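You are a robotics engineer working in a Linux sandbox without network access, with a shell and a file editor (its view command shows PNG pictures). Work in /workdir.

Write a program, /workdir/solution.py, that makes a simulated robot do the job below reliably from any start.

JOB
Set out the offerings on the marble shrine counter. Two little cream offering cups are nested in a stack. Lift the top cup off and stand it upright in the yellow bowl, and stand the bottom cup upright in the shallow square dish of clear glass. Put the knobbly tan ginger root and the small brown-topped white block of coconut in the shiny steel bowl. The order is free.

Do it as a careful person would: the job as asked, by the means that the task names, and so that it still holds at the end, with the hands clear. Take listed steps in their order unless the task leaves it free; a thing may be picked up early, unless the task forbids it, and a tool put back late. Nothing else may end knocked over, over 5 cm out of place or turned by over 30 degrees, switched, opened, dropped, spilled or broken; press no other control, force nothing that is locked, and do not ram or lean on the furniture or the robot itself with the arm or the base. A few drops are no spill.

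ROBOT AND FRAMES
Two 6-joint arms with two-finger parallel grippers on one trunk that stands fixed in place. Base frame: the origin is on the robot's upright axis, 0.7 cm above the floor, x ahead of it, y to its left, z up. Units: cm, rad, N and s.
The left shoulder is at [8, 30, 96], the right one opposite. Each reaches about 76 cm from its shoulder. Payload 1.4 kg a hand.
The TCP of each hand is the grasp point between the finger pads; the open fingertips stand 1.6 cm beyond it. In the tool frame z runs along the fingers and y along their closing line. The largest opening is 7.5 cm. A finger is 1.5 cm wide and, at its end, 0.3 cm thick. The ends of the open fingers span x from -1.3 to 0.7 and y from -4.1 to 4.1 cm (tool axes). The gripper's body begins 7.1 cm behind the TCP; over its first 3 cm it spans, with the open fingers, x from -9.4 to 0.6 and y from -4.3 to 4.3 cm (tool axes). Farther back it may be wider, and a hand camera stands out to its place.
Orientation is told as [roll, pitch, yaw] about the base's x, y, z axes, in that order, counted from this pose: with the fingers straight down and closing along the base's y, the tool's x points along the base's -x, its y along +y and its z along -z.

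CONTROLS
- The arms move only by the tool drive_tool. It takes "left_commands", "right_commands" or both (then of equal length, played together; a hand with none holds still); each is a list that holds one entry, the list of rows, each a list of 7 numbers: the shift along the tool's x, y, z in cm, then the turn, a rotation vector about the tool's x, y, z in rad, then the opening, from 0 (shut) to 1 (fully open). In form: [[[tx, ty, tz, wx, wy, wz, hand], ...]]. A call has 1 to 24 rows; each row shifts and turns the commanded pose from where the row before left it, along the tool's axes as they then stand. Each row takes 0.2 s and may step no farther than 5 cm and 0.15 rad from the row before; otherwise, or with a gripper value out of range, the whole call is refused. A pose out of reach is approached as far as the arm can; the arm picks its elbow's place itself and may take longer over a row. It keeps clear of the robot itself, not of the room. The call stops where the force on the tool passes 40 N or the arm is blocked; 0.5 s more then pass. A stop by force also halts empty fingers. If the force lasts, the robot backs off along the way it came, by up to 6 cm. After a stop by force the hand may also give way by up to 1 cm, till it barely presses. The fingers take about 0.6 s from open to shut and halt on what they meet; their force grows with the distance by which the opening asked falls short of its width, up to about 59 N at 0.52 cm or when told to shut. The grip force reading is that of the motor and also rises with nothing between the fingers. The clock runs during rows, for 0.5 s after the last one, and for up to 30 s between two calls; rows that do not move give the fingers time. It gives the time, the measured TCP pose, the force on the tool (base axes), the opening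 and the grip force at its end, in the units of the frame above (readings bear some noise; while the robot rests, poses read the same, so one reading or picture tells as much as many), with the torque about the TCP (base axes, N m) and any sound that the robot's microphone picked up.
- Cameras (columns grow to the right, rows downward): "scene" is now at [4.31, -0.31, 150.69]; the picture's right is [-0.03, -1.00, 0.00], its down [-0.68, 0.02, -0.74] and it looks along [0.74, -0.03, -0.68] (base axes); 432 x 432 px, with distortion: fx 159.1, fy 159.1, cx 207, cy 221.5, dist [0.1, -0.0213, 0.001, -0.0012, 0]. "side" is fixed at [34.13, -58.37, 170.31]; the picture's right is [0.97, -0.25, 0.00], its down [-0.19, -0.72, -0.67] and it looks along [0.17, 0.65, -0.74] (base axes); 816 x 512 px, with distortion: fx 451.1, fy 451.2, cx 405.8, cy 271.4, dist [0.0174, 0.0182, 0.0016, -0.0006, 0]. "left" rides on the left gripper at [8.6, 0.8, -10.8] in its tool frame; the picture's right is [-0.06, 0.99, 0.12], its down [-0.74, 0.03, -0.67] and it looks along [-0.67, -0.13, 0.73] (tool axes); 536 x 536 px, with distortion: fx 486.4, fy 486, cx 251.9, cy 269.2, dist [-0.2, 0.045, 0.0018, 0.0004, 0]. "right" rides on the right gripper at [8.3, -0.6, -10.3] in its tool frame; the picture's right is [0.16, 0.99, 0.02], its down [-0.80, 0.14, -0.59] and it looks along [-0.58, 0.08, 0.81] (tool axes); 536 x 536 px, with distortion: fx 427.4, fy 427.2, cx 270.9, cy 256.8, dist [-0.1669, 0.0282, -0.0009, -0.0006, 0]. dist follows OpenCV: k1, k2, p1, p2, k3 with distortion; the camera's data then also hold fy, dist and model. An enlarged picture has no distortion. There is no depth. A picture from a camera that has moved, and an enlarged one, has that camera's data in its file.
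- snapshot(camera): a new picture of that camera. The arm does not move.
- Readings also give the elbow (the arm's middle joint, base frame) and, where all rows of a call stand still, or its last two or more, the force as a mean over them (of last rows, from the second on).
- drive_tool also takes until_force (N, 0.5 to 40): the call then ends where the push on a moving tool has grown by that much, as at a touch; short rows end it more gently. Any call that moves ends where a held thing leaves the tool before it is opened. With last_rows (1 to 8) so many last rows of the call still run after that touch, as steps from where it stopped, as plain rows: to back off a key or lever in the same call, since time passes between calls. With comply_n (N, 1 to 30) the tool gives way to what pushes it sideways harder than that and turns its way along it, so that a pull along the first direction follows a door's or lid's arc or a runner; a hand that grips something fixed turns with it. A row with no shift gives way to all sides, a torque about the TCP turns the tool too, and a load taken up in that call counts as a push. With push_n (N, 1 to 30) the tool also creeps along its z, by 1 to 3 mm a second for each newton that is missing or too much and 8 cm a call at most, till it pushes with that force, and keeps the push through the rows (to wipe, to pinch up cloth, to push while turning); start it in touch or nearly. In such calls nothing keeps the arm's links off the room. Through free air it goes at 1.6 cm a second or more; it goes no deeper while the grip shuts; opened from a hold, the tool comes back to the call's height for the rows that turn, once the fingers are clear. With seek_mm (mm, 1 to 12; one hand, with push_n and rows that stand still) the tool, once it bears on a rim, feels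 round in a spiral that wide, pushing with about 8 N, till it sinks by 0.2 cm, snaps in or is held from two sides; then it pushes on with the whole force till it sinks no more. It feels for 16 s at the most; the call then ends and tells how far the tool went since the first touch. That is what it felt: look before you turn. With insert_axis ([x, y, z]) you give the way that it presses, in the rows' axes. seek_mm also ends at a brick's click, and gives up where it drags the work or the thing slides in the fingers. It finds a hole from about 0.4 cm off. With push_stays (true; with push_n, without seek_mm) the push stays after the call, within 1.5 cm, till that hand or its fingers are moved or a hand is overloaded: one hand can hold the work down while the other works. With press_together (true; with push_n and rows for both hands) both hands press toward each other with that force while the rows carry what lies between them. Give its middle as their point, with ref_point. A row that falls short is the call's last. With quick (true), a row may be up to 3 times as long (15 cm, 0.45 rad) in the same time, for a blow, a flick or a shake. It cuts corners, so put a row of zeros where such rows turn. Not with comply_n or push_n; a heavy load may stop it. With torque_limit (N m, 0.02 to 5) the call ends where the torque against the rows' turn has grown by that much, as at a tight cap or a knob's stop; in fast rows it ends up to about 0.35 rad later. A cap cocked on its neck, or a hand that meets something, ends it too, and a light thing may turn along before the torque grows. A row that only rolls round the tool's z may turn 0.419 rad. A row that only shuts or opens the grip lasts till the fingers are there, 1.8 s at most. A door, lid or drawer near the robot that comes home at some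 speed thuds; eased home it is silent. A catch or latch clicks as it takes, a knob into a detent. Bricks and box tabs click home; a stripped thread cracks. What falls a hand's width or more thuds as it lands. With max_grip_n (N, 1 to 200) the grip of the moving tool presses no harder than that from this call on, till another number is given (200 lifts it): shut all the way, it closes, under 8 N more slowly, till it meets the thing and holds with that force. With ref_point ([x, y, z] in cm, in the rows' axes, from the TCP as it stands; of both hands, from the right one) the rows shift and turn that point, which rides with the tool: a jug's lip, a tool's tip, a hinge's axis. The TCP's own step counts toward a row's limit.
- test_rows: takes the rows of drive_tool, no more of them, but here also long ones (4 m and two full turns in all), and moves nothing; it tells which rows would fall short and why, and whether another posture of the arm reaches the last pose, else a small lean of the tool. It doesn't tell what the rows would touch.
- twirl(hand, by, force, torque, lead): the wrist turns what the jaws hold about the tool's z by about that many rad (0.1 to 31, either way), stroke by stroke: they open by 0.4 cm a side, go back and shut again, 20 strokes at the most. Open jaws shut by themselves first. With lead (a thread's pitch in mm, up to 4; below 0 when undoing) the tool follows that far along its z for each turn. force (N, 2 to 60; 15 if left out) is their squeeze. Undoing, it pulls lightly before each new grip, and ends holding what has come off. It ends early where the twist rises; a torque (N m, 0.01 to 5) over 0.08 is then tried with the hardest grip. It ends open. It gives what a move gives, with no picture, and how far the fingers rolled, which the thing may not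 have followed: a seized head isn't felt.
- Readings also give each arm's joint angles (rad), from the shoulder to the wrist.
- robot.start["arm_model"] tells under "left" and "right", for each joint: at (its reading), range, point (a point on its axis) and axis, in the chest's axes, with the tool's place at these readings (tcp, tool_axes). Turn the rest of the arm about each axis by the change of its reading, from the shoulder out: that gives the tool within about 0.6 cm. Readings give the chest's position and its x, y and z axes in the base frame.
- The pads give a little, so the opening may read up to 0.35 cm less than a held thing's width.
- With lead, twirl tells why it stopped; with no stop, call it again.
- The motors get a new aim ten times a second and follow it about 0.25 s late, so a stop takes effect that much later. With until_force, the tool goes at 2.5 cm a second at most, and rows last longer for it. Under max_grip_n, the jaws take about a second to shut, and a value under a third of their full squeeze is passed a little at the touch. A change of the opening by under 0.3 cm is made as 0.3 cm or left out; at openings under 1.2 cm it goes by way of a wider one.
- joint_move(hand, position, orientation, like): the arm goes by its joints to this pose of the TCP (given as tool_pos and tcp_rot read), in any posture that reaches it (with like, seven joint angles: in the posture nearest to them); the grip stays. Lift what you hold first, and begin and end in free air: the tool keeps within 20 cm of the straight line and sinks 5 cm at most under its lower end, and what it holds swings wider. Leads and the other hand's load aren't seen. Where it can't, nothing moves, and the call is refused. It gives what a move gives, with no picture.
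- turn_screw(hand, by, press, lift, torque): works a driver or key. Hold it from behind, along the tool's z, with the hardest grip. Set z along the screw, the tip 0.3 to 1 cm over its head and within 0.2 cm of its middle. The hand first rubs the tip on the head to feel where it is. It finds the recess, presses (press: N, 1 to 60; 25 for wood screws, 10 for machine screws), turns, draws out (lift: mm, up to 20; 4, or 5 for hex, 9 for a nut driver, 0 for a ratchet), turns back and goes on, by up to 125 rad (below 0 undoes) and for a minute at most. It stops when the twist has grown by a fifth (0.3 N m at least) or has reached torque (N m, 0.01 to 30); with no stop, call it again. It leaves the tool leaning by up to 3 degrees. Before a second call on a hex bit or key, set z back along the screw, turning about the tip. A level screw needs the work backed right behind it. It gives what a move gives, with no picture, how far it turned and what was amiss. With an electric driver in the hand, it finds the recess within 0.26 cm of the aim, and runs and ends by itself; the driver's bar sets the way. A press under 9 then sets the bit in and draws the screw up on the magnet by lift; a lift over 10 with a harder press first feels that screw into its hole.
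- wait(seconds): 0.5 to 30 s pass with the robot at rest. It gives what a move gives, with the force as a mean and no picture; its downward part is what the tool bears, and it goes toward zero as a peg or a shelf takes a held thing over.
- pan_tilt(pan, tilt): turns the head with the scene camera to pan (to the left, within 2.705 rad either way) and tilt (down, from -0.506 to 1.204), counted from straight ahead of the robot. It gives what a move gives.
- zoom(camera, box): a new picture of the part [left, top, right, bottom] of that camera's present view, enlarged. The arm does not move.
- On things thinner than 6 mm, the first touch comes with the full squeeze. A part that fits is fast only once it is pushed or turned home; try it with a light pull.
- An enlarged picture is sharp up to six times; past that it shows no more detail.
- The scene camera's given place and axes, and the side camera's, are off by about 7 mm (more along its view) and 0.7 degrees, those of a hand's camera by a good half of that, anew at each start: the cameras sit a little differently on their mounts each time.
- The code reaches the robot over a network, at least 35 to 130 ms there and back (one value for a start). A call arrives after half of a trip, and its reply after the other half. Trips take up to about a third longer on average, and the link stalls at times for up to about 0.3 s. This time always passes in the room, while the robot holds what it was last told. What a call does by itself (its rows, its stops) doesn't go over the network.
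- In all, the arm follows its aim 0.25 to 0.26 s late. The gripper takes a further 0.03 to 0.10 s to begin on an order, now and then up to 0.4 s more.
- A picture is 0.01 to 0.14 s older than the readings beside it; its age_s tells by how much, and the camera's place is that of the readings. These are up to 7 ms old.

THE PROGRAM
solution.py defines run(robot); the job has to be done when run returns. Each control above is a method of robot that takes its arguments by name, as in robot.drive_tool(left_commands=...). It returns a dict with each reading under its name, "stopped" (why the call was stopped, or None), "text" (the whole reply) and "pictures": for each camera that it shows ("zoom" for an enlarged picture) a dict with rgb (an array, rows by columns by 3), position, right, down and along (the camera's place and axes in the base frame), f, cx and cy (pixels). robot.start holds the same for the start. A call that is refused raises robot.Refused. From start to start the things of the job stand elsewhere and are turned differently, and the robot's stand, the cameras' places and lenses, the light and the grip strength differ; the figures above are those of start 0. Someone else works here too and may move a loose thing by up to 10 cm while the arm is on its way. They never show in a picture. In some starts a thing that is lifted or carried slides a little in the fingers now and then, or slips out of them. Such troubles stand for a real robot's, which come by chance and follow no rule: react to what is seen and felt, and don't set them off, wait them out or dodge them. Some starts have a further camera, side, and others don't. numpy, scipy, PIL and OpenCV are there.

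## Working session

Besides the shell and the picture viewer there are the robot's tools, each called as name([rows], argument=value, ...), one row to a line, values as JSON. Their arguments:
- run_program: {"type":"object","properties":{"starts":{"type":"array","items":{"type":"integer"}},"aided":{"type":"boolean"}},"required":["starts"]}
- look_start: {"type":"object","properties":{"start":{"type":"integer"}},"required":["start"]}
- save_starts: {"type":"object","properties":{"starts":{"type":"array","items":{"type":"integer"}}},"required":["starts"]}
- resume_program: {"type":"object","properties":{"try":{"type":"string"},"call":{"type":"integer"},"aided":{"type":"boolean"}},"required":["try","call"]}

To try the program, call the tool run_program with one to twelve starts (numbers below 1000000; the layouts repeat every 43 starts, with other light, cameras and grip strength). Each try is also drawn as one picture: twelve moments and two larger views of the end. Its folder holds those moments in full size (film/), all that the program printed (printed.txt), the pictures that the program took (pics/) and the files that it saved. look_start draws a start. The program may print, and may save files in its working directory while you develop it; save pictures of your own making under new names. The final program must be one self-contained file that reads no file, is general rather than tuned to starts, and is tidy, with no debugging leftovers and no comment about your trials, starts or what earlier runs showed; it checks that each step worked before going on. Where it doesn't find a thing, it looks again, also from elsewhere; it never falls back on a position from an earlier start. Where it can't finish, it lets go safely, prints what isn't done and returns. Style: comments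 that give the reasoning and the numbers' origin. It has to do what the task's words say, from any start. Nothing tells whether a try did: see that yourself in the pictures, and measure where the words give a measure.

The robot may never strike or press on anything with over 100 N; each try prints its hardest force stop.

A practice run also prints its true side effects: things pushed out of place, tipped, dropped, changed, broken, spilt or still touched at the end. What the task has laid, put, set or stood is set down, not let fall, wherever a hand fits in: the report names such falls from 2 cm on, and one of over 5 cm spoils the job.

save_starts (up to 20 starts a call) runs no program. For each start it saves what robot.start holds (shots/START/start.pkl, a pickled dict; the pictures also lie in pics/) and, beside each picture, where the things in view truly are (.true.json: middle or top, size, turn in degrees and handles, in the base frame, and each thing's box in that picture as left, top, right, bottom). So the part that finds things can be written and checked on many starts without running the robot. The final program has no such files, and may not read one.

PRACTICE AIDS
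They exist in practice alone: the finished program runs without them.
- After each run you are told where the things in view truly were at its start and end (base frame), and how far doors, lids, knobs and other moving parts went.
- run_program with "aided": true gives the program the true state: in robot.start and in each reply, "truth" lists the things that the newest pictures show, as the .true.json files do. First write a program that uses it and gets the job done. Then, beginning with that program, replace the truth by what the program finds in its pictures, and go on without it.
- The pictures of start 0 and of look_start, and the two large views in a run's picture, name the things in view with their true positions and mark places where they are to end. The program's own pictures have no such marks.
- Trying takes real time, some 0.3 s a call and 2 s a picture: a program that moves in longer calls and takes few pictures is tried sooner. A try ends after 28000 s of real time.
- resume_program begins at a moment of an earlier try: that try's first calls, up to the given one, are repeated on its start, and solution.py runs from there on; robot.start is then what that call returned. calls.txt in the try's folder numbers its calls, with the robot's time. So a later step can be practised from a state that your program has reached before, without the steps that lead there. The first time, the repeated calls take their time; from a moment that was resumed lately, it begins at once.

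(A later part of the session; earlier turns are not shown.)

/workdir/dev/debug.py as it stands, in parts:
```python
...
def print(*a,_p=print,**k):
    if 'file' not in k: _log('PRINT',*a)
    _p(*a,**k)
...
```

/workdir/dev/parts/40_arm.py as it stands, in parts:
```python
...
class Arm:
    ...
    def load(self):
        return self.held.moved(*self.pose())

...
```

```bash
cd /workdir/dev; cat parts/60_job.py
```

```text
# ------------------------------------------------------------------- the job

TRIES = 12  # moves for each thing: a cup that slips and topples takes up to four, and may do so again
HALT = 7.0  # the cost of setting a thing down on the way: that of a cup that is let go 1.4 cm too high


class Scene:
    """What stands where on the counter, as the head camera last saw it."""

    def __init__(self, robot, arms):
        self.robot, self.arms = robot, arms
        self.wide = Picture.of(robot.snapshot(camera="scene")["pictures"]["scene"])
        # One picture gives no distances: the top is first taken to be as high as the shoulders,
        # and then moved along the sight lines till the two bowls come out at their size.
        z, eye = arms[0].base[2], self.wide.position[2]
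        yaw = counter_heading(self.wide, bearing(self.wide.axes[:, 2]), z)
        self.counter = find_counter([self.wide], yaw, z, 3, arms)
        pictures = self.enlargements()
        survey = Survey(pictures, self.counter, arms)
        bowls = [survey.find(kind, self.counter.middle) for kind in BOWLS]
        scale = np.mean([max(found, key=lambda bowl: bowl.score).scale for found in bowls if found] or [1.0])
        self.counter = find_counter(pictures, yaw, eye - (eye - z) / scale, 8, arms)
        # While the cups are nested, "top cup" stands for the stack and there is no "bottom cup".
        self.things = {kind: Thing(kind, self.counter.middle) for kind in (*VESSELS, *FOODS)}
        self.things["top cup"] = Thing("stack", self.counter.middle)
        self.missing = set(self.things)  # those whose place isn't known, or that are in a hand
        self.ornaments, self.chart, self.first = [], None, None
        self.review(pictures)

    def enlargements(self, middles=np.linspace(-0.8, 0.8, 5) * SPAN, reach=15):
        """Enlarged pictures of the stretches of the counter that lie within `reach` cm of these middles."""
        counter, pictures = self.counter, []
        for along in middles:
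            corners = [counter.leftward * (along + aside) + counter.inward * depth + counter.z * UP
                       for aside in (-reach, reach) for depth in (counter.front - 6, counter.back + 8)]
            uv = self.wide.project(np.array(corners)).clip(0, self.wide.rgb.shape[1::-1])
            if np.ptp(uv, axis=0).min() > 12:
                box = np.r_[uv.min(0), uv.max(0)].astype(int).tolist()
                pictures.append(Picture.of(self.robot.zoom(camera="scene", box=box)["pictures"]["zoom"]))
        return pictures

    def known(self, *but):
        return [thing for name, thing in self.things.items() if name not in (*but, *self.missing)]

    def vessel_round(self, thing):
        """The name of the vessel that a thing is in, or None."""
        for name in VESSELS.keys() - self.missing:
            vessel = self.things[name]
            if vessel.shape.radii(vessel.inward(thing.middle)) < vessel.shape.top[-2, 0] - 1:
                return name
        return None

    def is_home(self, name):
        if name not in self.things or name not in HOMES or name in self.missing:
            return False
        return self.vessel_round(self.things[name]) == HOMES[name] and (name in FOODS or self.things[name].upright)

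    def review(self, pictures=None, handled=None):
        """Look over the whole counter, with the arms out of the way, and find everything anew.

        A thing that was `handled` but not delivered may now rest in another way, so it is searched for afresh.
        """
        survey = Survey(pictures or self.enlargements(), self.counter, self.arms, self.first)
        self.first = self.first or survey
        # The best known go first, so that a lost cup isn't taken for its twin.
        order = sorted(self.things, key=lambda name: 0.5 if name == handled else name in self.missing)
        self.missing |= {handled} - {None}
        if "top cup" in self.missing and "bottom cup" in self.things:
            self.check_nesting(survey)
        for name in order:
            if name in self.things:
                self.seek(survey, name)
        self.ornaments = survey.ornaments(self.known())
        self.chart = survey.chart(self.known())

    def glance(self, place, sought=None, but=None):
        """Look past the arm at what stands about a place, for someone may have moved it. Is `sought` seen?"""
        survey = Survey(self.enlargements([place @ self.counter.leftward], 24), self.counter, self.arms, self.first)
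        seen = {}
        for name, thing in self.things.items():
            watched = name not in (but, *self.missing) and not self.is_home(name) and survey.edges.shows(thing)
            # The arm's shadow weakens an outline, so here three quarters of the usual score will do.
            if name == sought or watched and survey.refit(thing).score < 0.75:
                seen[name] = self.seek(survey, name)
                if name in self.missing:
                    raise Setback(f"the {VESSELS.get(name, name)} is no longer where it was")
        return seen.get(sought)

    def check_nesting(self, survey):
        """A top cup that is lost may have dropped back into the other."""
        cup = self.things["bottom cup"]
        stack = survey.refit(Thing("stack", cup.place, cup.axes, cup.scale))
        if stack.score > max(1, survey.refit(cup).score):
            del self.things["bottom cup"]
            self.things["top cup"] = stack
            self.missing -= {"top cup", "bottom cup"}

    def candidates(self, survey, name):
        """Lists of matches for a thing: first those at its last place, then those anywhere."""
        last = self.things[name]
        if name not in self.missing:
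            vessel = name in HOMES and self.vessel_round(last)
            yield survey.find_in(last.kind, self.things[vessel]) if vessel else [survey.refit(last)]
        found = survey.find(last.kind, last.middle, self.known(name) + self.ornaments)
        if last.kind in RESTS:
            taken = {self.vessel_round(other) for other in self.known(name) if other.kind == last.kind}
            for vessel in VESSELS.keys() - taken - self.missing:
                found += survey.find_in(last.kind, self.things[vessel])
        # If both cups are lost, a match goes to the one that was last seen nearer to it.
        rivals = [self.things[other] for other in self.missing - {name} if self.things[other].kind == last.kind]
        yield [thing for thing in found
               if all(length(thing.middle - last.middle) < length(thing.middle - rival.middle) for rival in rivals)]

    def seek(self, survey, name):
        """Find a thing anew, and tell whether it is seen. If not, it is missing, unless its place is hidden.

        A score of 1 is enough for a match, and one of 1.1 to look no farther.
        """
        last, found = self.things[name], []

        def merit(thing):  # a match as and where the thing was counts for more than a stray one
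            expected = thing.upright == last.upright and length(thing.middle - last.middle) < 2
            return thing.score + 0.25 * (expected and name not in self.missing) - 0.1 * (not thing.upright)

        for matches in self.candidates(survey, name):
            found += matches
            if any(thing.score > 1.1 for thing in found):
                break
        best = max(found, key=merit, default=None)
        # A bowl's wall may hide what is behind it, and a food that was let go in it; a cup in it must show.
        excused = (name not in self.missing and not (last.kind == "cup" and self.vessel_round(last))
                   and not survey.edges.shows(last, self.known(name)))
        if best and (best.score > 1.1 if excused else merit(best) > 1):
            self.things[name] = best
            self.missing.discard(name)
            return True
        if not excused:
            self.missing.add(name)
        return False

    def spots_in_home(self, name, arm):
        """Places for a thing on its vessel's floor, and what each costs."""
        home = self.things[HOMES[name]]
        way = bearing(home.place - arm.base)
        if name in FOODS:  # to one side, so that both lie on the floor; in a far bowl, on the near slope
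            short, aside = combinations((-1.2, 0, 1.2, 2.2, 3.0, 3.6, 4.2), (-1.6, 0, 1.6))
            costs = 0.05 * short ** 2 + 1.2 * ((aside == 0) & (short < 2))
        else:
            room = home.shape.top[1, 0] * home.scale - SHAPES["cup"].wall[0, 0]
            short, aside = combinations(np.array([-0.5, -0.25, 0, 0.25, 0.5, 0.75, 0.95]) * room, [0.0])
            costs = 3 * (short / room) ** 2
        spots = (home.at_height(home.shape.floor) - short[:, None] * heading(way)
                 + aside[:, None] * heading(way + np.pi / 2))
        return spots, costs

    def free_spots(self, arms, near):
        """Bare places on the counter, in the head's view, that these arms reach well, and what each costs."""
        counter, obstacles = self.counter, self.known() + self.ornaments
        # They stay about the things of the job, for a white ornament farther off may have gone unnoticed.
        ends = [thing.place @ counter.leftward for thing in self.things.values()]
        along, depth = combinations(np.arange(min(ends) - 15, max(ends) + 15, 2.5),
                                    np.arange(counter.front + 6, counter.back - 6, 2.5))
        spots = along[:, None] * counter.leftward + depth[:, None] * counter.inward + counter.z * UP
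        sight_lines = spots + np.linspace(0, 10, 4)[:, None, None] * unit(self.wide.position - spots)
        gaps = np.min([thing.distance(sight_lines) for thing in obstacles], (0, 1))
        costs = 0.01 * length(spots - near) + np.maximum(5.5 - gaps, 0) ** 2
        for arm in arms:
            axes = orientation(bearing(spots - arm.base), 42 * DEGREE)
            costs += Planner(arm, counter, obstacles).strain(spots + 2.2 * UP, axes, FULL_OPENING).clip(0, 30)
            costs += (np.maximum(length(spots - arm.base) - 50, 0) / 6) ** 2
        best = np.argsort(costs)[:4]
        return spots[best], costs[best]


class Job:
    """The steps of the work. One arm moves at a time, while the other is folded."""

    def __init__(self, robot):
        self.arms = [Arm(robot, hand) for hand in SIDES]
        self.troubles = Setback, robot.Refused
        for arm in self.arms:
            # The hands start below the top and near its edge: they come straight up, then fold.
            position, axes = arm.pose()
            raised = np.array([min(position[0], 37.5), position[1], max(position[2], 100.5)])
            arm.follow([arm.joints(raised, axes), arm.folded()])
        self.scene = Scene(robot, self.arms)

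    def planner(self, arm, *but):
        return Planner(arm, self.scene.counter, self.scene.known(*but) + self.scene.ornaments)

    def confirm(self, arm, name, doubt=0.35):
        """Look from the hand: is the thing within about `doubt` cm of its place? If so, that is refined.

        Gives None where the counter's edge or another thing hides it, so that the hand can't tell.
        """
        edges, thing = arm.look(self.scene.chart), self.scene.things[name]
        eye = edges.picture.position
        if eye[2] < self.scene.counter.z:
            return None
        nearer = [other for other in self.scene.known(name, "glass")
                  if length(other.middle - eye) - other.shape.radius < length(thing.middle - eye)]
        yaw = 0.08 if thing.kind in FOODS or not thing.upright else 0.02 * thing.shape.square
        seen = Edges(edges.picture, edges.hidden | covered(edges.picture, nearer)).fit(
            thing, shift=(doubt, doubt, 0.1), twist=(0, 0, yaw), soft=6)
        # Veins alone match under a third of an outline; of a part of one, they may match half.
        if not Edges(edges.picture, ~edges.picture.valid).shows(thing, nearer) and seen.score < 0.55:
            return None
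        if seen.score < 0.33:
            return False
        too_high = (seen.place - thing.place) * UP  # it stands on the counter, so this is the hand's error
        arm.shift = arm.shift - too_high
        self.scene.things[name] = seen.moved(-too_high)
        return True

    def pick(self, arm, name, grasp, spots):
        """Take a thing up, with a grasp that suits the spots where it is to go."""
        scene = self.scene

        def sighted(doubt):
            if self.confirm(arm, name, doubt) is False:
                raise Setback(f"the {name} is no longer where it was")
            return scene.things[name]

        arm.opening = FULL_OPENING
        self.planner(arm).go_to_see(grasp.position + 7 * UP, grasp.axes, 7)
        offset = grasp.position - scene.things[name].place
        thing = sighted(0.35)
        scene.glance(grasp.position, but=name)
        grasp = self.planner(arm, name).transfer(thing, *spots)[1] or grasp._replace(position=thing.place + offset)
        offset = grasp.position - thing.place
        arm.opening = grasp.opening
        along_pads = UP - grasp.axes[2, 1] * grasp.axes[:, 1]
        self.planner(arm).go(arm.nearest(grasp.position + 3.2 * along_pads, grasp.axes))
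        thing = sighted(0.25)
        for _ in range(3):
            arm.settle(arm.nearest(thing.place + offset, grasp.axes))
            # From down here the camera sees the flat foods edge-on, which tells little but their height.
            thing = sighted(0.05 if name in FOODS else 0.15)
            if length(thing.place + offset - arm.pose()[0]) < (0.25 if thing.kind == "stack" else 0.35):
                break
        if not arm.take(lifted(thing), grasp.width):
            raise Setback(f"the fingers missed the {name}")
        position, axes = arm.pose()
        scene.things[name] = lifted(thing)
        scene.missing.add(name)
        if thing.kind == "stack":
            scene.things["bottom cup"] = Thing("cup", thing.place, thing.axes, thing.scale)
            self.part_cups(arm)
        arm.follow([arm.nearest(position + rise * UP, axes) for rise in (2, 4.2)], pace=1.0)  # over a cup's rim
        arm.look(scene.chart)

    def part_cups(self, arm):
        """Nested cups cling, and jam anew if they tilt. So the top one rises in three small stages, till its
        foot is at the other's rim, and waits at each till the other is seen to stand on the counter."""
        (position, axes), lower = arm.pose(), self.scene.things["bottom cup"]
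        rises, waits = [0.8, 1.6, 2.5], 0
        while rises:
            arm.settle(arm.nearest(position + rises[0] * UP, axes), 0.2, 4)
            arm.pause(2.5)
            picture = arm.photo().moved(*arm.pose())
            edges = Edges(picture, ~picture.valid)
            seen = max((edges.fit(lower.moved(height * UP), (0.25, 0.25, 0.1), (0.04, 0.04, 0), soft=4)
                        for height in np.arange(0, rises[0] + 0.1, 0.4)), key=lambda cup: cup.score)
            # A clinging cup has risen with the hand; the fit's error is 2 mm and grows as the camera rises.
            if seen.middle[2] < lower.middle[2] + 0.22 + 0.13 * rises[0]:
                rises.pop(0)
            elif (waits := waits + 1) > 15:
                arm.settle(arm.nearest(position, axes), 0.2, 2)
                arm.release()
                raise Setback("the cups don't come apart")

    def landing(self, arm, spots):
        landing = self.planner(arm).landing(arm.held, arm.width(), *spots)
        if landing.position is None:
            raise Setback(f"the {arm.hand} hand can't set its load down there")
        return landing

    def bring_home(self, arm, name):
        """Carry the load over its vessel, checking from before it and from above that it is still there."""
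        scene, home = self.scene, HOMES[name]
        last_seen = np.full(3, np.inf)
        for rise in (1, 3, 5, 7):  # from higher up, the load hides less of the vessel
            landing, vessel = self.landing(arm, scene.spots_in_home(name, arm)), scene.things[home]
            self.planner(arm).go_to_see(landing.above + rise * UP, landing.axes, 11)
            seen = self.confirm(arm, home) or scene.glance(vessel.place, home)
            if not seen or length(scene.things[home].place - vessel.place) > 1.5:
                continue
            # From above, little of the vessel may be in view; then a second look from here decides.
            unmoved, last_seen = length(scene.things[home].place - last_seen) < 1, scene.things[home].place
            self.planner(arm).go(arm.nearest(landing.above, landing.axes))
            if self.confirm(arm, home, 0.25) or unmoved:
                return self.set_down(arm, name, self.landing(arm, scene.spots_in_home(name, arm)))
        raise Setback(f"the {VESSELS[home]} is no longer where it was")

    def put_on_counter(self, arm, name, spots):
        landing = self.landing(arm, spots)
        self.planner(arm).go(arm.nearest(landing.above + UP, landing.axes))
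        arm.look(self.scene.chart)
        self.set_down(arm, name, self.landing(arm, spots))

    def set_down(self, arm, name, landing):
        """Lower the load, let go and rise.

        A cup is lowered till it is felt to stand. The bowls are light and tip if their wall is pressed, so
        a food, or a cup whose stand the hand can't reach, is taken to its place by sight alone.
        """
        arm.settle(arm.nearest(landing.position + 1.2 * UP, landing.axes), 0.2, 2)
        if name in FOODS or landing.fall > 0.5:
            arm.settle(arm.nearest(landing.position + 0.1 * UP, landing.axes), 0.2, 2)
        else:
            arm.touch_down(landing.position, landing.axes, 0.3 if landing.fall else 1.5)
        self.scene.things[name] = arm.load().levelled(landing.spot[2])
        self.scene.missing.discard(name)
        arm.release()
        way_up = np.linspace(arm.pose()[0], landing.above, 3)[1:]
        arm.follow([arm.nearest(place, landing.axes) for place in way_up], pace=1.2)

    def plan(self, name):
        """The grasp and the arm for a thing, and the spots on the counter if it is to halt there first."""
        scene, thing = self.scene, self.scene.things[name]
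        first, last = (min(self.arms, key=lambda arm: length(end.place - arm.base))
                       for end in (thing, scene.things[HOMES[name]]))

        def option(arm, start, halt=None, surcharge=0.0):
            cost, grasp = self.planner(arm, name).transfer(start, *(halt or scene.spots_in_home(name, arm)))
            return cost + surcharge, grasp, arm, halt

        if name in FOODS or thing.upright:
            options = [option(arm, thing) for arm in self.arms]
            if min(cost for cost, *_ in options) > HALT:
                # The arm that is nearer to the thing may pass it to the one that is nearer to its vessel.
                halt, load = scene.free_spots({first, last}, thing.place), lifted(thing)
                onward = option(last, load.moved(halt[0][0] - load.underside))[0]
                options.append(option(first, thing, halt, min(onward, 99) + HALT))
        else:  # near its shoulder and the counter's edge, a hand can tilt most either way to stand a cup up
            options = [option(arm, thing, scene.free_spots([arm], arm.base), HALT * (arm is not last))
                       for arm in self.arms]
        _, grasp, arm, halt = min(options, key=lambda plan: plan[0])
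        if not grasp:
            raise Setback(f"there is no way to take the {name}")
        return grasp, arm, halt

    def move(self, name):
        """Take a thing home, or a step toward it, and see from the head how that went."""
        grasp, arm, halt = self.plan(name)
        scene, delivered = self.scene, False
        try:
            self.pick(arm, name, grasp, halt or scene.spots_in_home(name, arm))
            if halt:
                self.put_on_counter(arm, name, halt)
            else:
                self.bring_home(arm, name)
                delivered = True
        except self.troubles as trouble:
            print(f"Moving the {name}: {trouble}.")
            if name in scene.missing:  # the search for it begins under the hand
                scene.things[name] = scene.things[name].moved(arm.pose()[0] - scene.things[name].middle)
            self.back_off(arm, name)
        self.fold(arm)
        scene.review(handled=None if delivered else name)

    def back_off(self, arm, name):
        """Leave a step that failed: set the load down on bare marble, and rise over all that is loose."""
        for _ in range(2):
            if arm.held:
                with contextlib.suppress(*self.troubles):
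                    self.put_on_counter(arm, name, self.scene.free_spots([arm], arm.pose()[0]))
        with contextlib.suppress(*self.troubles):
            if arm.held:
                arm.release()
            position, axes = arm.pose()
            rise = max(self.scene.counter.z + 11 - position[2], 0)
            arm.follow([arm.nearest(position + share * rise * UP, axes) for share in (0.3, 0.6, 1)], 1.5)

    def fold(self, arm):
        """Bring an arm out of the head's view and the other arm's way."""
        for _ in range(3):
            with contextlib.suppress(*self.troubles):
                self.planner(arm).go(arm.folded())
                break
            self.back_off(arm, None)
        arm.trim = np.zeros(6)

    def search(self, names):
        """Look again for things that aren't seen: from the head, then all round from each hand."""
        scene = self.scene
        scene.review()
        for arm in self.arms:
            for aside in (-50, 0, 50):  # a hand's camera spans 60 degrees
                if names & scene.missing:
                    survey = self.hand_survey(arm, scene.counter.yaw + SIDES[arm.hand] * aside * DEGREE)
                    for name in names & scene.missing:
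                        scene.seek(survey, name)
            self.fold(arm)
        if lost := sorted(VESSELS.get(name, name) for name in names & scene.missing):
            raise Setback(f"no camera shows the {' or the '.join(lost)}")

    def hand_survey(self, arm, yaw):
        """The counter as a hand sees it toward this heading, from a height that clears all but the pagodas."""
        counter = self.scene.counter
        post = arm.base * LEVEL + 33 * counter.inward + (counter.z + 18) * UP
        arm.opening = FULL_OPENING
        self.planner(arm).go(arm.nearest(post, orientation(yaw, 30 * DEGREE)))
        edges = arm.look(self.scene.chart)
        grazing = slant(unit(edges.picture.rays(edges.picture.pixels()))) > 62 * DEGREE
        edges.picture.valid = ~grow(edges.hidden | grazing, 6)
        return Survey([edges.picture], counter, [other for other in self.arms if other is not arm])

    def work(self):
        """Move whatever isn't seen at home, the least tried first, so that one thing can make room for another."""
        scene, tries = self.scene, dict.fromkeys(HOMES, 0)
        while True:
            undone = [name for name in HOMES if not scene.is_home(name)]
            ready = [name for name in undone if name in scene.things and tries[name] < TRIES]
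            if not ready:
                break
            name = min(ready, key=tries.get)
            try:
                if lost := {name, HOMES[name]} & scene.missing:
                    self.search(lost)
                else:
                    self.move(name)
                tries[name] += 1
            except self.troubles as trouble:
                print(f"Moving the {name}: {trouble}.")
                tries[name] += TRIES // 3  # nothing was moved, so a fourth such try would tell nothing new
                for arm in self.arms:
                    self.fold(arm)
                scene.review()
        for name in undone:
            print(f"Not done: the {name} isn't seen in the {VESSELS[HOMES[name]]}.")


def run(robot):
    try:
        job = Job(robot)
    except (Setback, robot.Refused) as trouble:
        print(f"Nothing is done, for the counter couldn't be looked over: {trouble}.")
    else:
        job.work()
```

```bash
cd /workdir/runs/054_start27; ls | head -80 | tr '\n' ' '; echo; sed -n 1,60p /workdir/dev/lib.py; grep -n "censer\|pagoda" /workdir/dev/parts/*.py; sed -n 90,104p calls.txt | cut -c1-200; python3 -c "
from PIL import Image
ims=[Image.open('film/'+f) for f in ['07_134s.png','08_151s.png','09_172s.png']]
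print(ims[0].size)
W=sum(i.size[0] for i in ims);o=Image.new('RGB',(W,ims[0].size[1]));x=0
for i in ims:o.paste(i,(x,0));x+=i.size[0]
o.save('/tmp/a.png')"
```

```text
calls.txt film film.png h010.jpg h013.jpg h015.jpg h031.jpg h033.jpg h035.jpg h056.jpg h059.jpg h061.jpg h064.jpg h066.jpg h068.jpg h091.jpg h094.jpg h102.jpg h106.jpg h109.jpg h112.jpg h114.jpg h131.jpg h134.jpg h137.jpg h140.jpg h142.jpg h144.jpg joints.pkl log.txt pics printed.txt s008.jpg s011.jpg s054.jpg s057.jpg s088.jpg s092.jpg s129.jpg s132.jpg s158.jpg solution.py tiles008.pkl tiles011.pkl tiles054.pkl tiles057.pkl tiles088.pkl tiles092.pkl tiles129.pkl tiles132.pkl tiles158.pkl 
import sys,pickle,json,numpy as np,types,os
src=''.join(open('/workdir/dev/parts/'+n).read() for n in sorted(os.listdir('/workdir/dev/parts')))
M=types.ModuleType('m');exec(compile(src,'sol','exec'),M.__dict__)
np.set_printoptions(precision=2,suppress=True,linewidth=200)
def arm(hand,shift=(0,0,0)):
    a=M.Arm.__new__(M.Arm);a.hand=hand;a.base=np.array([6.0,30*M.SIDES[hand],96.]);a.shift=np.array(shift,float)
    a.lens=np.array([8.3,0,-10.5]);a.located=True;a.held=None;a.wrist_error=np.zeros(6);a.opening=7.5;a.reply={hand+'_width':7.5};a.aim=a.folded();return a
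def scene(f):
    d=pickle.load(open(f,'rb'));s=M.Scene.__new__(M.Scene);s.counter=M.Counter(*d['counter']);s.things={n:M.Thing(*v) for n,v in d['things'].items()}
    s.missing=set();s.ornaments=[];s.wide=M.Picture(*d['tiles'][0]);s.arms=[arm('left'),arm('right')];return s
/workdir/dev/parts/20_shapes.py:115:    "pagoda": Shape([(6.0, 0), (0.5, 40)]),
/workdir/dev/parts/20_shapes.py:116:    "censer": Shape([(4.2, 0), (7.2, 4.5), (8.0, 9.1)]),
/workdir/dev/parts/30_survey.py:163:        """The pagodas and the censer: coloured or dark patches, whose nearest point is their foot.
/workdir/dev/parts/30_survey.py:171:        for kind, colour in (("pagoda", self.colours["warm"] | self.colours["yellow"]),
/workdir/dev/parts/30_survey.py:172:                             ("censer", self.colours["dark"])):
/workdir/dev/parts/60_job.py:399:        """The counter as a hand sees it toward this heading, from a height that clears all but the pagodas."""
90 134.9 s drive_tool
91 134.9 s snapshot
92 135.4 s zoom
93 143.7 s drive_tool
94 143.7 s snapshot
95 145.5 s drive_tool
96 146.2 s drive_tool
97 147.0 s drive_tool
98 147.7 s drive_tool
99 148.5 s drive_tool
100 149.2 s drive_tool
101 150.0 s drive_tool
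102 150.1 s snapshot
103 151.3 s drive_tool
104 152.0 s drive_tool
(640, 400)
```

View /tmp/a.png

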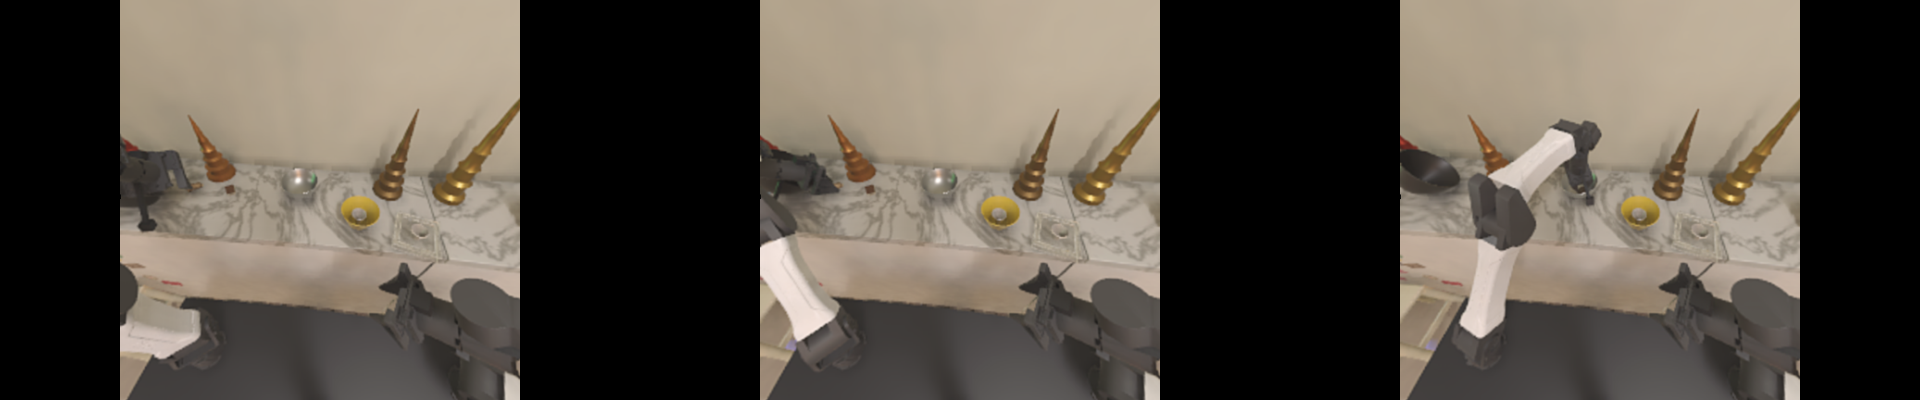

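```bash
cd /workdir/dev; cat debug.py; sed -n 60,135p parts/20_shapes.py; python3 -c "
from PIL import Image
a=[Image.open('/workdir/runs/054_start27/'+f) for f in ['s088.jpg','s008.jpg']]+[Image.open('/workdir/runs/054_start156/s008.jpg')]
print(a[0].size)
o=Image.new('RGB',(a[0].size[0],sum(i.size[1] for i in a)));y=0
for i in a:o.paste(i,(0,y));y+=i.size[1]
o.save('/tmp/a.png')"
```

```text
# ===== development wrappers (not part of the final program)
import pickle as _pk, time as _tm, traceback as _tb
np.set_printoptions(precision=2,suppress=True,linewidth=200)
_NM={'offering cup':'cup','yellow dish':'yellow','glass ashtray':'glass','fresh ginger root':'ginger','weighing bowl':'steel','dried coconut piece':'coconut'}
_G={'t':0,'n':0,'calls':0,'J':[],'tiles':[]}
def _log(*a):
    with open('log.txt','a') as f: print(f"{_G['calls']:3d} {_G['t']:6.1f}",*[f'{x:.2f}' if isinstance(x,(float,np.floating)) else x for x in a],file=f)
def _draw(pic,things,tag,flip=True,hidden=None):
    im=np.clip(pic.rgb,0,255).astype(np.uint8)[...,::-1].copy()
    if hidden is not None: cv2.drawContours(im,cv2.findContours(hidden.astype(np.uint8),1,1)[0],-1,(255,128,0),1)
    for th in things:
        p,t,v=th.shape.outline(th.inward(pic.position)[None])
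        for u in pic.project(th.outward(p[0][v[0]])): cv2.circle(im,tuple(int(x) for x in np.round(u).clip(-999,9999)),1,(0,0,255),-1)
    if flip: im=im[::-1,::-1].copy()
    cv2.putText(im,f"{_G['calls']} {tag}",(4,22),0,.7,(0,255,255),2);cv2.imwrite(f"{'h' if flip else 's'}{_G['calls']:03d}.jpg",im)
def _wrap(cls,name,after):
    if not hasattr(cls,name): return
    f=getattr(cls,name)
    def g(self,*a,**k):
        t0=_tm.process_time();r=f(self,*a,**k);_G['dt']=_tm.process_time()-t0;after(self,r,*a,**k);return r
    setattr(cls,name,g)
def _ori(R): return f'yaw {bearing(R[:,2])/DEGREE:.0f} tilt {np.arccos(-R[2,2])/DEGREE:.0f}'
def _lean(th): return np.arccos(np.clip(th.axes[2,2],-1,1))/DEGREE
def _cups(): return [(*t['centre'],t.get('tilt',0)) for n,t in _G['truth'].items() if n[:3]=='cup']
_wrap(Job,'__init__',lambda s,r,*a:_G.update(job=s))
def _td(s,r,p,*a):
    if _G['truth']: s.robot.snapshot(camera=s.hand)
    _log('  touch',s.pose()[0]-p,_cups())
_wrap(Arm,'touch_down',_td)
def _fit(s,r,th,*a,**k):
    _G['fit']=(s,r,th)
    if k.get('soft')==4: _log('   part',r.score,f"z {r.middle[2]-_G['job'].scene.things['bottom cup'].middle[2]:.2f} lean {_lean(r):.0f}",_cups())
_wrap(Edges,'fit',_fit)
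_wrap(Chart,'locate',lambda s,r,*a:_G.update(loc=r is not None))
def _look(s,r,*a):
    _log('  look',s.hand[0],'reg' if _G['loc'] else 'NOREG',s.shift,s.wrist_error[3:]/DEGREE,*(['held',s.held.middle,f'lean {_lean(s.load()):.0f}',s.held.score] if s.held else []))
    _draw(r.picture,[s.load()] if s.held else [],'look')
_wrap(Arm,'look',_look)
_c=Job.confirm
def _confirm(s,arm,name,*a,**k):
    try: return _c(s,arm,name,*a,**k)
    finally:
        E,r,th=_G['fit'];r=r if 'pos' not in _G or E.picture.position is not _G['pos'] else Thing(r.kind,r.place,r.axes,1,-1.);_G['pos']=E.picture.position;_log('  confirm',name,r.score,r.place-th.place);_draw(E.picture,[r]+([arm.load()] if arm.held else []),f'{name} {r.score:.2f}')
Job.confirm=_confirm
_wrap(Arm,'settle',lambda s,r,j,*a,**k:_log('  settle',s.pose()[0]-s.pose_at(j)[0],'trim',(s.trim*1e3).round().astype(int),'F',s.reply[s.hand+'_ft_force']))
_wrap(Arm,'grip',lambda s,r,o,*a:_log('  grip',float(o),'->',s.width(),s.reply[s.hand+'_finger_force']))
_wrap(Arm,'drive',lambda s,r,st,*a,**k:_G['J'].append((s.hand,len(st),s.aim,s.sense,s.trim,s.measured())))
_wrap(Planner,'transfer',lambda s,r,th,*a,**k:_log('transfer',s.arm.hand,th.kind,f"reach {length((th.place-s.arm.base)*LEVEL)-2:.0f}",*([r[0],'grasp',r[1].cost,_ori(r[1].axes),r[1].width] if r[1] else ['none']),f"{_G['dt']:.1f}s"))
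_wrap(Survey,'__init__',lambda s,r,*a:_G.update(survey=s))
def _upd(s,r,*a,tag='survey',**k):
    _log(tag,*([f'z {s.counter.z:.1f} {s.counter.front:.0f}-{s.counter.back:.0f}'] if a else []),*[f'|{n[:3]} '+('MISSING' if n in s.missing else f'{t.place[0]:.1f},{t.place[1]:.1f} {t.score:.2f}'+'H'*int(s.is_home(n))+('' if t.upright else f' L{_lean(t):.0f}/{bearing(t.axes[:,2])/DEGREE:.0f}')) for n,t in s.things.items()],f"{_G['dt']:.1f}s")
    if tag=='survey' and _G['truth']: _log('  truth',*[f"|{n[:4]} {t['centre'][0]},{t['centre'][1]} y{t['yaw']:.0f} t{t.get('tilt',0)}" for n,t in _G['truth'].items()])
    _draw(_G['survey'].view,s.known()+s.ornaments,'',False,_G['survey'].hidden)
_wrap(Scene,'review',_upd);_wrap(Scene,'glance',lambda s,r,*a,**k:_upd(s,r,tag='  glance'))
_wrap(Job,'landing',lambda s,r,*a:_log('  landing',r.cost,_ori(r.axes),'fall',r.fall,'total',(r.position+r.axes@a[0].held.middle-r.spot)[2]-a[0].held.shape.height/2,f"{_G['dt']:.1f}s"))
def _tiles(s,r,*a,**k):
    _pk.dump(dict(tiles=[(p.rgb.astype(np.uint8),p.position,p.axes,p.focal,p.centre) for p in r],counter=(s.counter.z,s.counter.yaw,s.counter.front,s.counter.back),
        things={n:(t.kind,t.place,t.axes,t.scale) for n,t in getattr(s,'things',{}).items()},truth=list(_G['truth'].values())),open(f"tiles{_G['calls']:03d}.pkl",'wb'))
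_wrap(Scene,'enlargements',_tiles)
def _seek(s,r,sv,name):
    if sv.view.position[2]<140:
        _log('  handseek',name,name not in s.missing,s.things[name].place,s.things[name].score);_draw(sv.view,s.known(),'',False,sv.hidden)
_wrap(Scene,'seek',_seek)
class _Spy:
    def __init__(s,r): s._r=r;_G['truth']={}
    def __getattr__(s,n):
        f=getattr(s._r,n)
        if n in ('start','Refused'): return f
        def g(**k):
            r=f(**k);_G['calls']+=1;_G['t']=r.get('time_s',_G['t'])
            if r.get('stopped'): _log('STOPPED',r['stopped'])
            for key in r:
                if 'reach' in key or 'sound' in key or 'heard' in key: _log('NOTE',key,r[key])
            cups=[t for t in r.get('truth',[]) if t['name']=='offering cup']
            for t in r.get('truth',[]):
                if t['name'] in _NM:
                    key=_NM[t['name']]
                    if key=='cup':
                        if len(cups)<2: continue
                        key+=str(cups.index(t))
                    o=_G['truth'].get(key)
                    if o and key in ('yellow','steel','glass') and length(np.subtract(o['centre'],t['centre']))>.35: _log('TRUTH moved',key,o['centre'],t['centre'])
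                    _G['truth'][key]=t
            return r
        return g
_run=run
def print(*a,_p=print,**k):
    if 'file' not in k: _log('PRINT',*a)
    _p(*a,**k)
def run(robot):
    try: _run(_Spy(robot))
    except BaseException: _log(_tb.format_exc());raise
    finally: _pk.dump(_G['J'],open('joints.pkl','wb'));_log('end cpu',_tm.process_time(),'rss',__import__('resource').getrusage(0).ru_maxrss>>10)
        """The two lines on a round wall along which the sight lines graze it."""
        heights = np.linspace(0.08, 0.92, 12) * self.height
        radii = np.interp(heights, self.wall[:, 1], self.wall[:, 0])
        flares = (np.interp(heights + 0.01, self.wall[:, 1], self.wall[:, 0]) - radii) / 0.01
        cosine = (radii + flares * (eyes[:, 2:] - heights)) / length(eyes[:, None, :2])
        parts = []
        for sign in (1, -1):
            out = heading(bearing(eyes)[:, None] + sign * np.arccos(cosine.clip(-1, 1)))
            parts.append((out * radii[:, None] + heights[:, None] * UP, out * flares[:, None] + UP,
                          np.abs(cosine) < 1))
        return parts


class Lumpy(Shape):
    """A body whose outline is that of a few overlapping ellipsoids, given as (centre, radii)."""

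    def __init__(self, lumps, wall, spine):
        super().__init__(wall, spine=spine)
        self.lumps = np.array(lumps, float)
        ball = unit(np.column_stack(combinations(*[(-1.0, 0, 1)] * 3)))
        self.surface = np.vstack([centre + radii * ball for centre, radii in self.lumps])

    def outline(self, eyes):
        parts = []
        for index, (centre, radii) in enumerate(self.lumps):
            sight = (eyes - centre) / radii  # so scaled, the lump is a ball of radius 1
            share = 1 / length(sight)[:, None, None]
            first = unit(np.cross(sight, UP + 0.01))[:, None]
            second = np.cross(unit(sight)[:, None], first)
            angles = np.arange(0, 2 * np.pi, 0.6 / radii.sum())[:, None]
            circle = np.cos(angles) * first + np.sin(angles) * second
            limb = centre + radii * (share ** 2 * sight[:, None] + np.sqrt(1 - share ** 2) * circle)
            seen = np.ones(limb.shape[:2], bool)
            for other, size in np.delete(self.lumps, index, 0):
                seen &= length(np.cross((limb - other) / size, unit((limb - eyes[:, None]) / size))) > 1
            parts.append((limb, (np.cos(angles) * second - np.sin(angles) * first) * radii, seen))
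        return [np.concatenate(column, 1) for column in zip(*parts)]


# The things' usual sizes, as measured from their outlines in enlarged pictures. Their true sizes
# differ by some percent, so each is scaled to its picture. The two ornaments are only kept clear of.
SHAPES = {
    "cup": Shape([(1.41, 0), (2.4, 3.62)], rings=[(2.28, 3.6)], arcs=[(1.41, 0)]),
    "stack": Shape([(1.41, 0), (2.4, 3.62), (2.1, 3.63), (2.4, 4.82)],
                   rings=[(2.28, 4.8)], arcs=[(2.28, 3.62), (1.41, 0)]),
    "yellow": Shape([(3.42, 0), (5.98, 6.15)], hollow=[(0, 0.7), (2.8, 0.7), (5.3, 6.15)],
                    rings=[(5.93, 6.13)], arcs=[(3.35, 0)]),
    "steel": Shape([(3.4, 0), (4.65, 1.5), (6.1, 3.35), (6.45, 5.6)],
                   hollow=[(0, 0.7), (3.2, 0.7), (5.5, 3.4), (6.0, 5.6)], rings=[(6.5, 5.6)], arcs=[(3.4, 0.1)]),
    "glass": Shape([(6.0, 0), (6.0, 2.7)], hollow=[(0, 1.2), (4.6, 1.2), (4.7, 2.7)],
                   rings=[(5.92, 2.52), (4.65, 2.45), (5.95, 0.08)], square=True),
    "coconut": Shape([(1.42, 0), (1.42, 1.6)], rings=[(1.43, 1.5)], arcs=[(1.33, 1.15), (1.3, 0.15)],
                     spine=0.62, square=True),
    "ginger": Lumpy([[(0, 0, 1.1), (2.92, 1.23, 1.09)], [(1.09, 1.17, 0.8), (0.92, 0.92, 0.68)],
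                     [(-1.43, -1.12, 0.73), (0.67, 0.67, 0.54)]], [(1.2, 0), (1.7, 0.9), (0.5, 2.2)], spine=1.3),
    "pagoda": Shape([(6.0, 0), (0.5, 40)]),
    "censer": Shape([(4.2, 0), (7.2, 4.5), (8.0, 9.1)]),
}

# How a thing may come to rest: turned from its usual stand about its x and y, in degrees.
# A cup lies on its cone's side; the ginger can stand on edge, propped on a knob.
RESTS = {"cup": [(0, 0), (0, 75), (180, 0)], "coconut": [(0, 0), (90, 0), (0, 90), (180, 0)],
         "ginger": [(0, 0), (71, 0), (-71, 0), (116, 0), (-116, 0), (180, 0)]}

# Each kind's colour class, the share of its area that should have it, and the least outline score
# that counts from the head: midway between what the thing itself and what bare veins can give.
LOOKS = {"cup": ("plain", 0.3, 0.4), "stack": ("plain", 0.6, 0.37), "yellow": ("yellow", 0.6, 0.4),
         "steel": ("plain", 0.5, 0.38), "glass": ("plain", 0.6, 0.36), "coconut": ("brown", 0.3, 0.44),
         "ginger": ("tan", 0.5, 0.5)}


class Thing:
    """A shape whose foot is at `place`; `score` tells how well it matched its picture."""

    def __init__(self, kind, place, axes=np.eye(3), scale=1.0, score=0.0):
        self.kind, self.shape, self.score = kind, SHAPES[kind], score
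(1400, 560)
```

View /tmp/a.png

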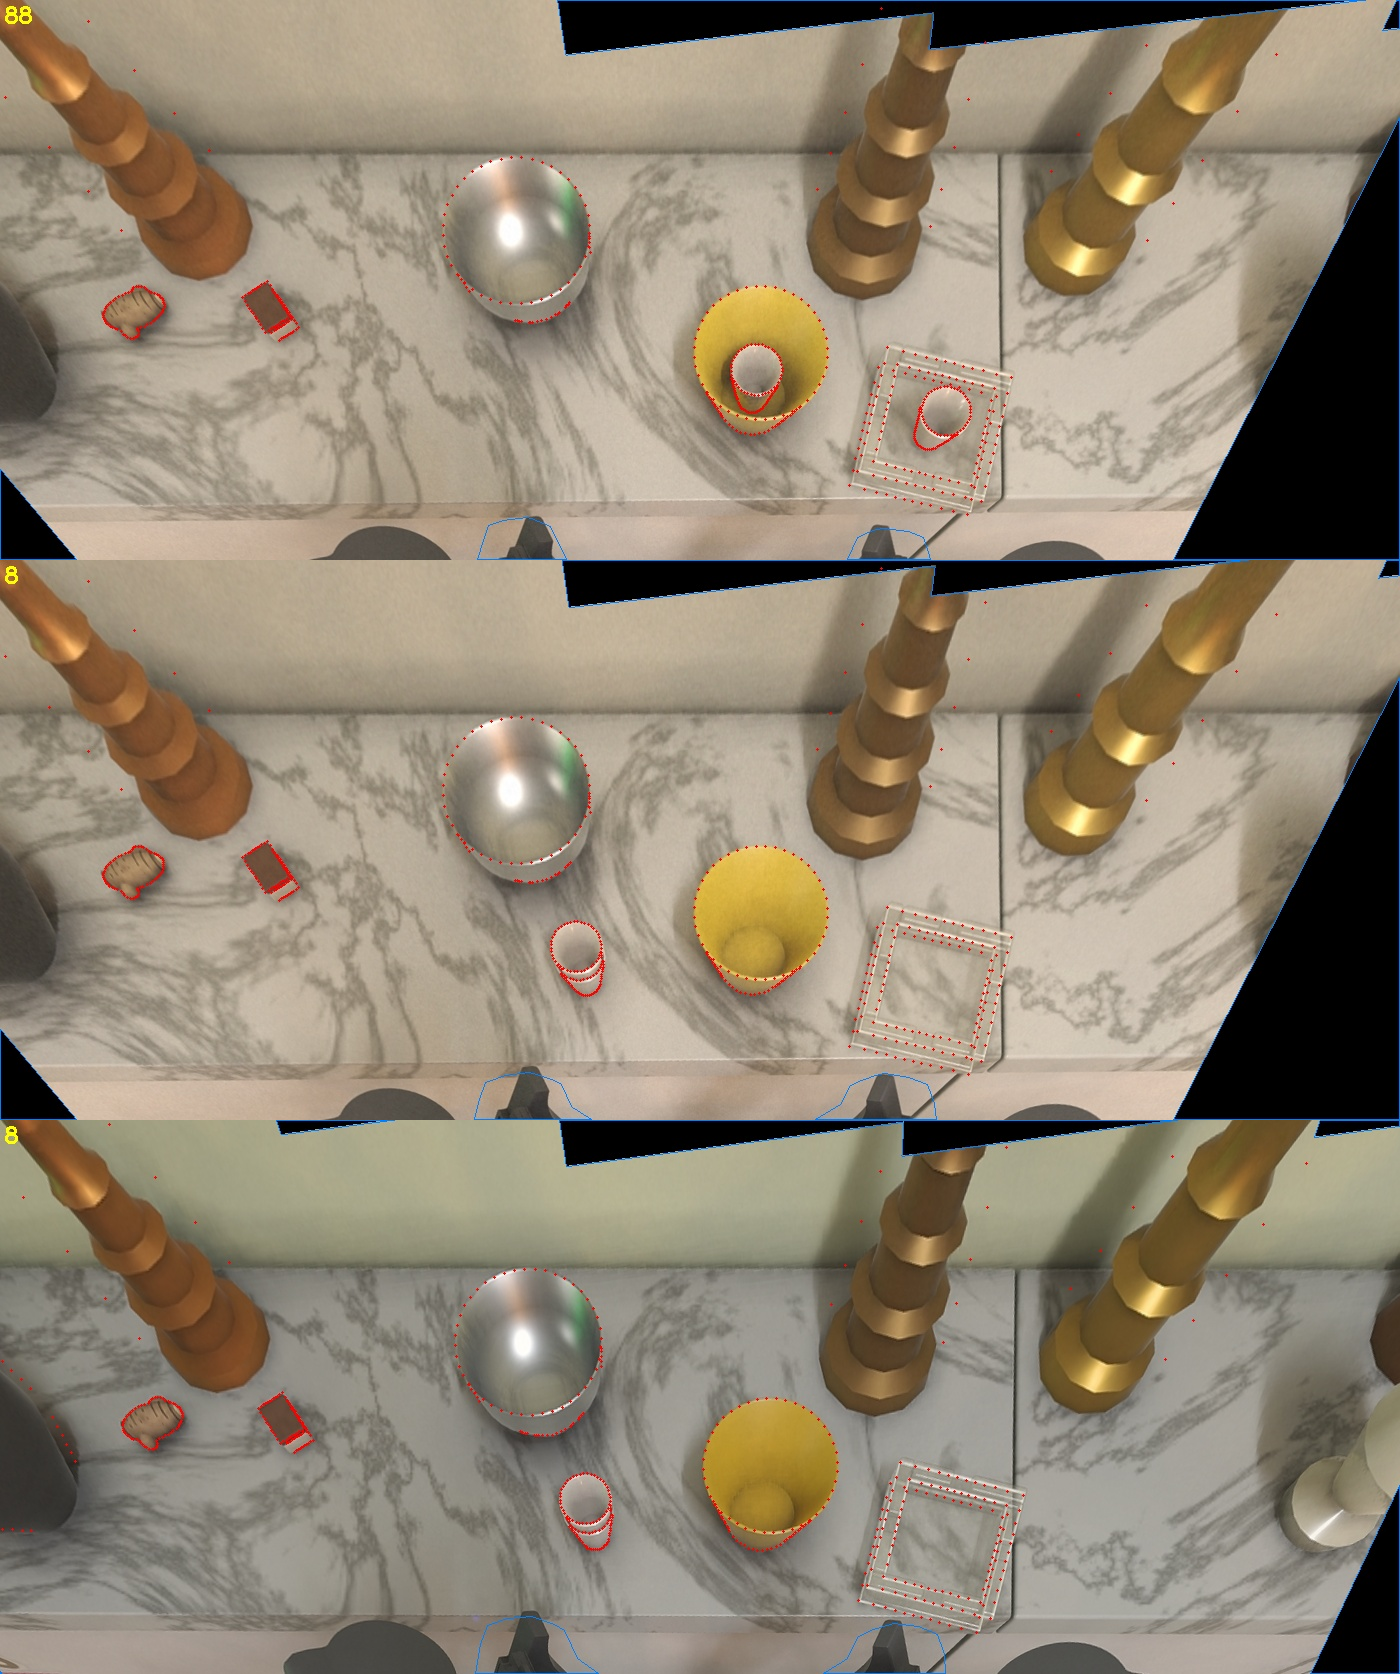

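```bash
cd /workdir; ls shots | tr '\n' ' '; ls shots/27 shots/27/pics; python3 - <<'E'
import json,glob,numpy as np
for s in range(32):
    T={}
    for f in glob.glob(f'shots/{s}/pics/*.true.json'):
        d=json.load(open(f))
        d=d if isinstance(d,list) else d.get('things',d)
        for t in d:
            c=t.get('centre') or t.get('middle')
            if c: T[(t['name'],tuple(c))]=t
    job=[(n,np.array(c)) for (n,c) in T if n in('offering cup','yellow dish','glass ashtray','fresh ginger root','weighing bowl','dried coconut piece')]
    out=[]
    for (n,c),t in T.items():
        if any(n==j for j,_ in job) or 'pagoda' in n: continue
        d=[(np.linalg.norm((np.array(c)-p)[:2]),j) for j,p in job]
        out.append(f"{n[-6:]}({c[0]:.0f},{c[1]:.0f}) {min(d)[0]:.0f}{min(d)[1][-4:]}")
    print(s,f'y {min(p[1] for _,p in job):.0f}..{max(p[1] for _,p in job):.0f}' if job else '',*out)
print([t for (n,c),t in T.items() if 'vase' in n or 'incense' in n])
E
```

```text
0 1 10 11 12 13 14 15 16 17 18 19 2 20 21 22 23 24 25 26 27 28 29 3 30 31 4 4300 4301 4302 4303 4304 4305 4306 4307 4308 4309 4310 4311 4312 4313 4314 4315 4316 4317 4318 4319 4320 4321 4322 4323 4324 4325 4326 4327 4328 4329 4330 4331 5 6 7 8 8600 8601 8602 8603 8604 8605 8606 8607 9 shots/27:
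pics
start.pkl

shots/27/pics:
000_left.json
000_left.png
000_left.true.json
000_right.json
000_right.png
000_right.true.json
000_scene.json
000_scene.png
000_scene.true.json
000_side.json
000_side.png
000_side.true.json
0 y -31..42 e bowl(56,55) 13iece
1 y -35..29 g vase(42,-72) 38tray e bowl(58,54) 26iece
2 y 10..68 e bowl(17,78) 13iece
3 y -40..27 e bowl(64,48) 23iece
4 y -47..30 e bowl(65,45) 15root
5 y -45..25 e bowl(58,46) 21root
6 y -33..34 e bowl(61,51) 17root
7 y -28..48
8 y -50..25 e bowl(70,39) 16iece
9 y -33..36 e bowl(58,55) 20root
10 y -39..32 e bowl(63,47) 15root
11 y -27..44 e bowl(71,56) 16iece
12 y -32..31 e bowl(58,52) 22iece
13 y -31..37 e bowl(61,54) 17iece
14 y -27..32 e bowl(66,53) 22iece
15 y -83..-43
16 y -42..36 e bowl(68,48) 13iece
17 y -32..35 e bowl(60,54) 21iece
18 y -31..29 e bowl(56,47) 17iece
19 y -36..42 e bowl(54,57) 15root
20 y -29..39 e bowl(58,59) 21iece
21 y -39..28 e bowl(64,46) 18iece
22 y -32..27 e bowl(67,52) 25iece
23 y -27..37 e bowl(62,56) 19root
24 y -35..35 e bowl(58,52) 19iece
25 y -32..37 e bowl(54,59) 23root
26 y -35..46 e bowl(57,57) 11iece
27 y -23..55 g vase(42,-61) 39tray e bowl(43,67) 14root
28 y -33..34 e bowl(61,59) 26iece
29 y -33..28 e bowl(61,44) 16root
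30 y -43..25 e bowl(66,48) 23iece
31 y 9..71 e bowl(21,79) 13iece
[{'name': 'incense bowl', 'centre': [21.2, 79.0, 99.1], 'size': [16.0, 15.2, 9.1], 'yaw': -133.0, 'tilt': 0, 'foot_top_z': [94.5, 103.6]}]
```

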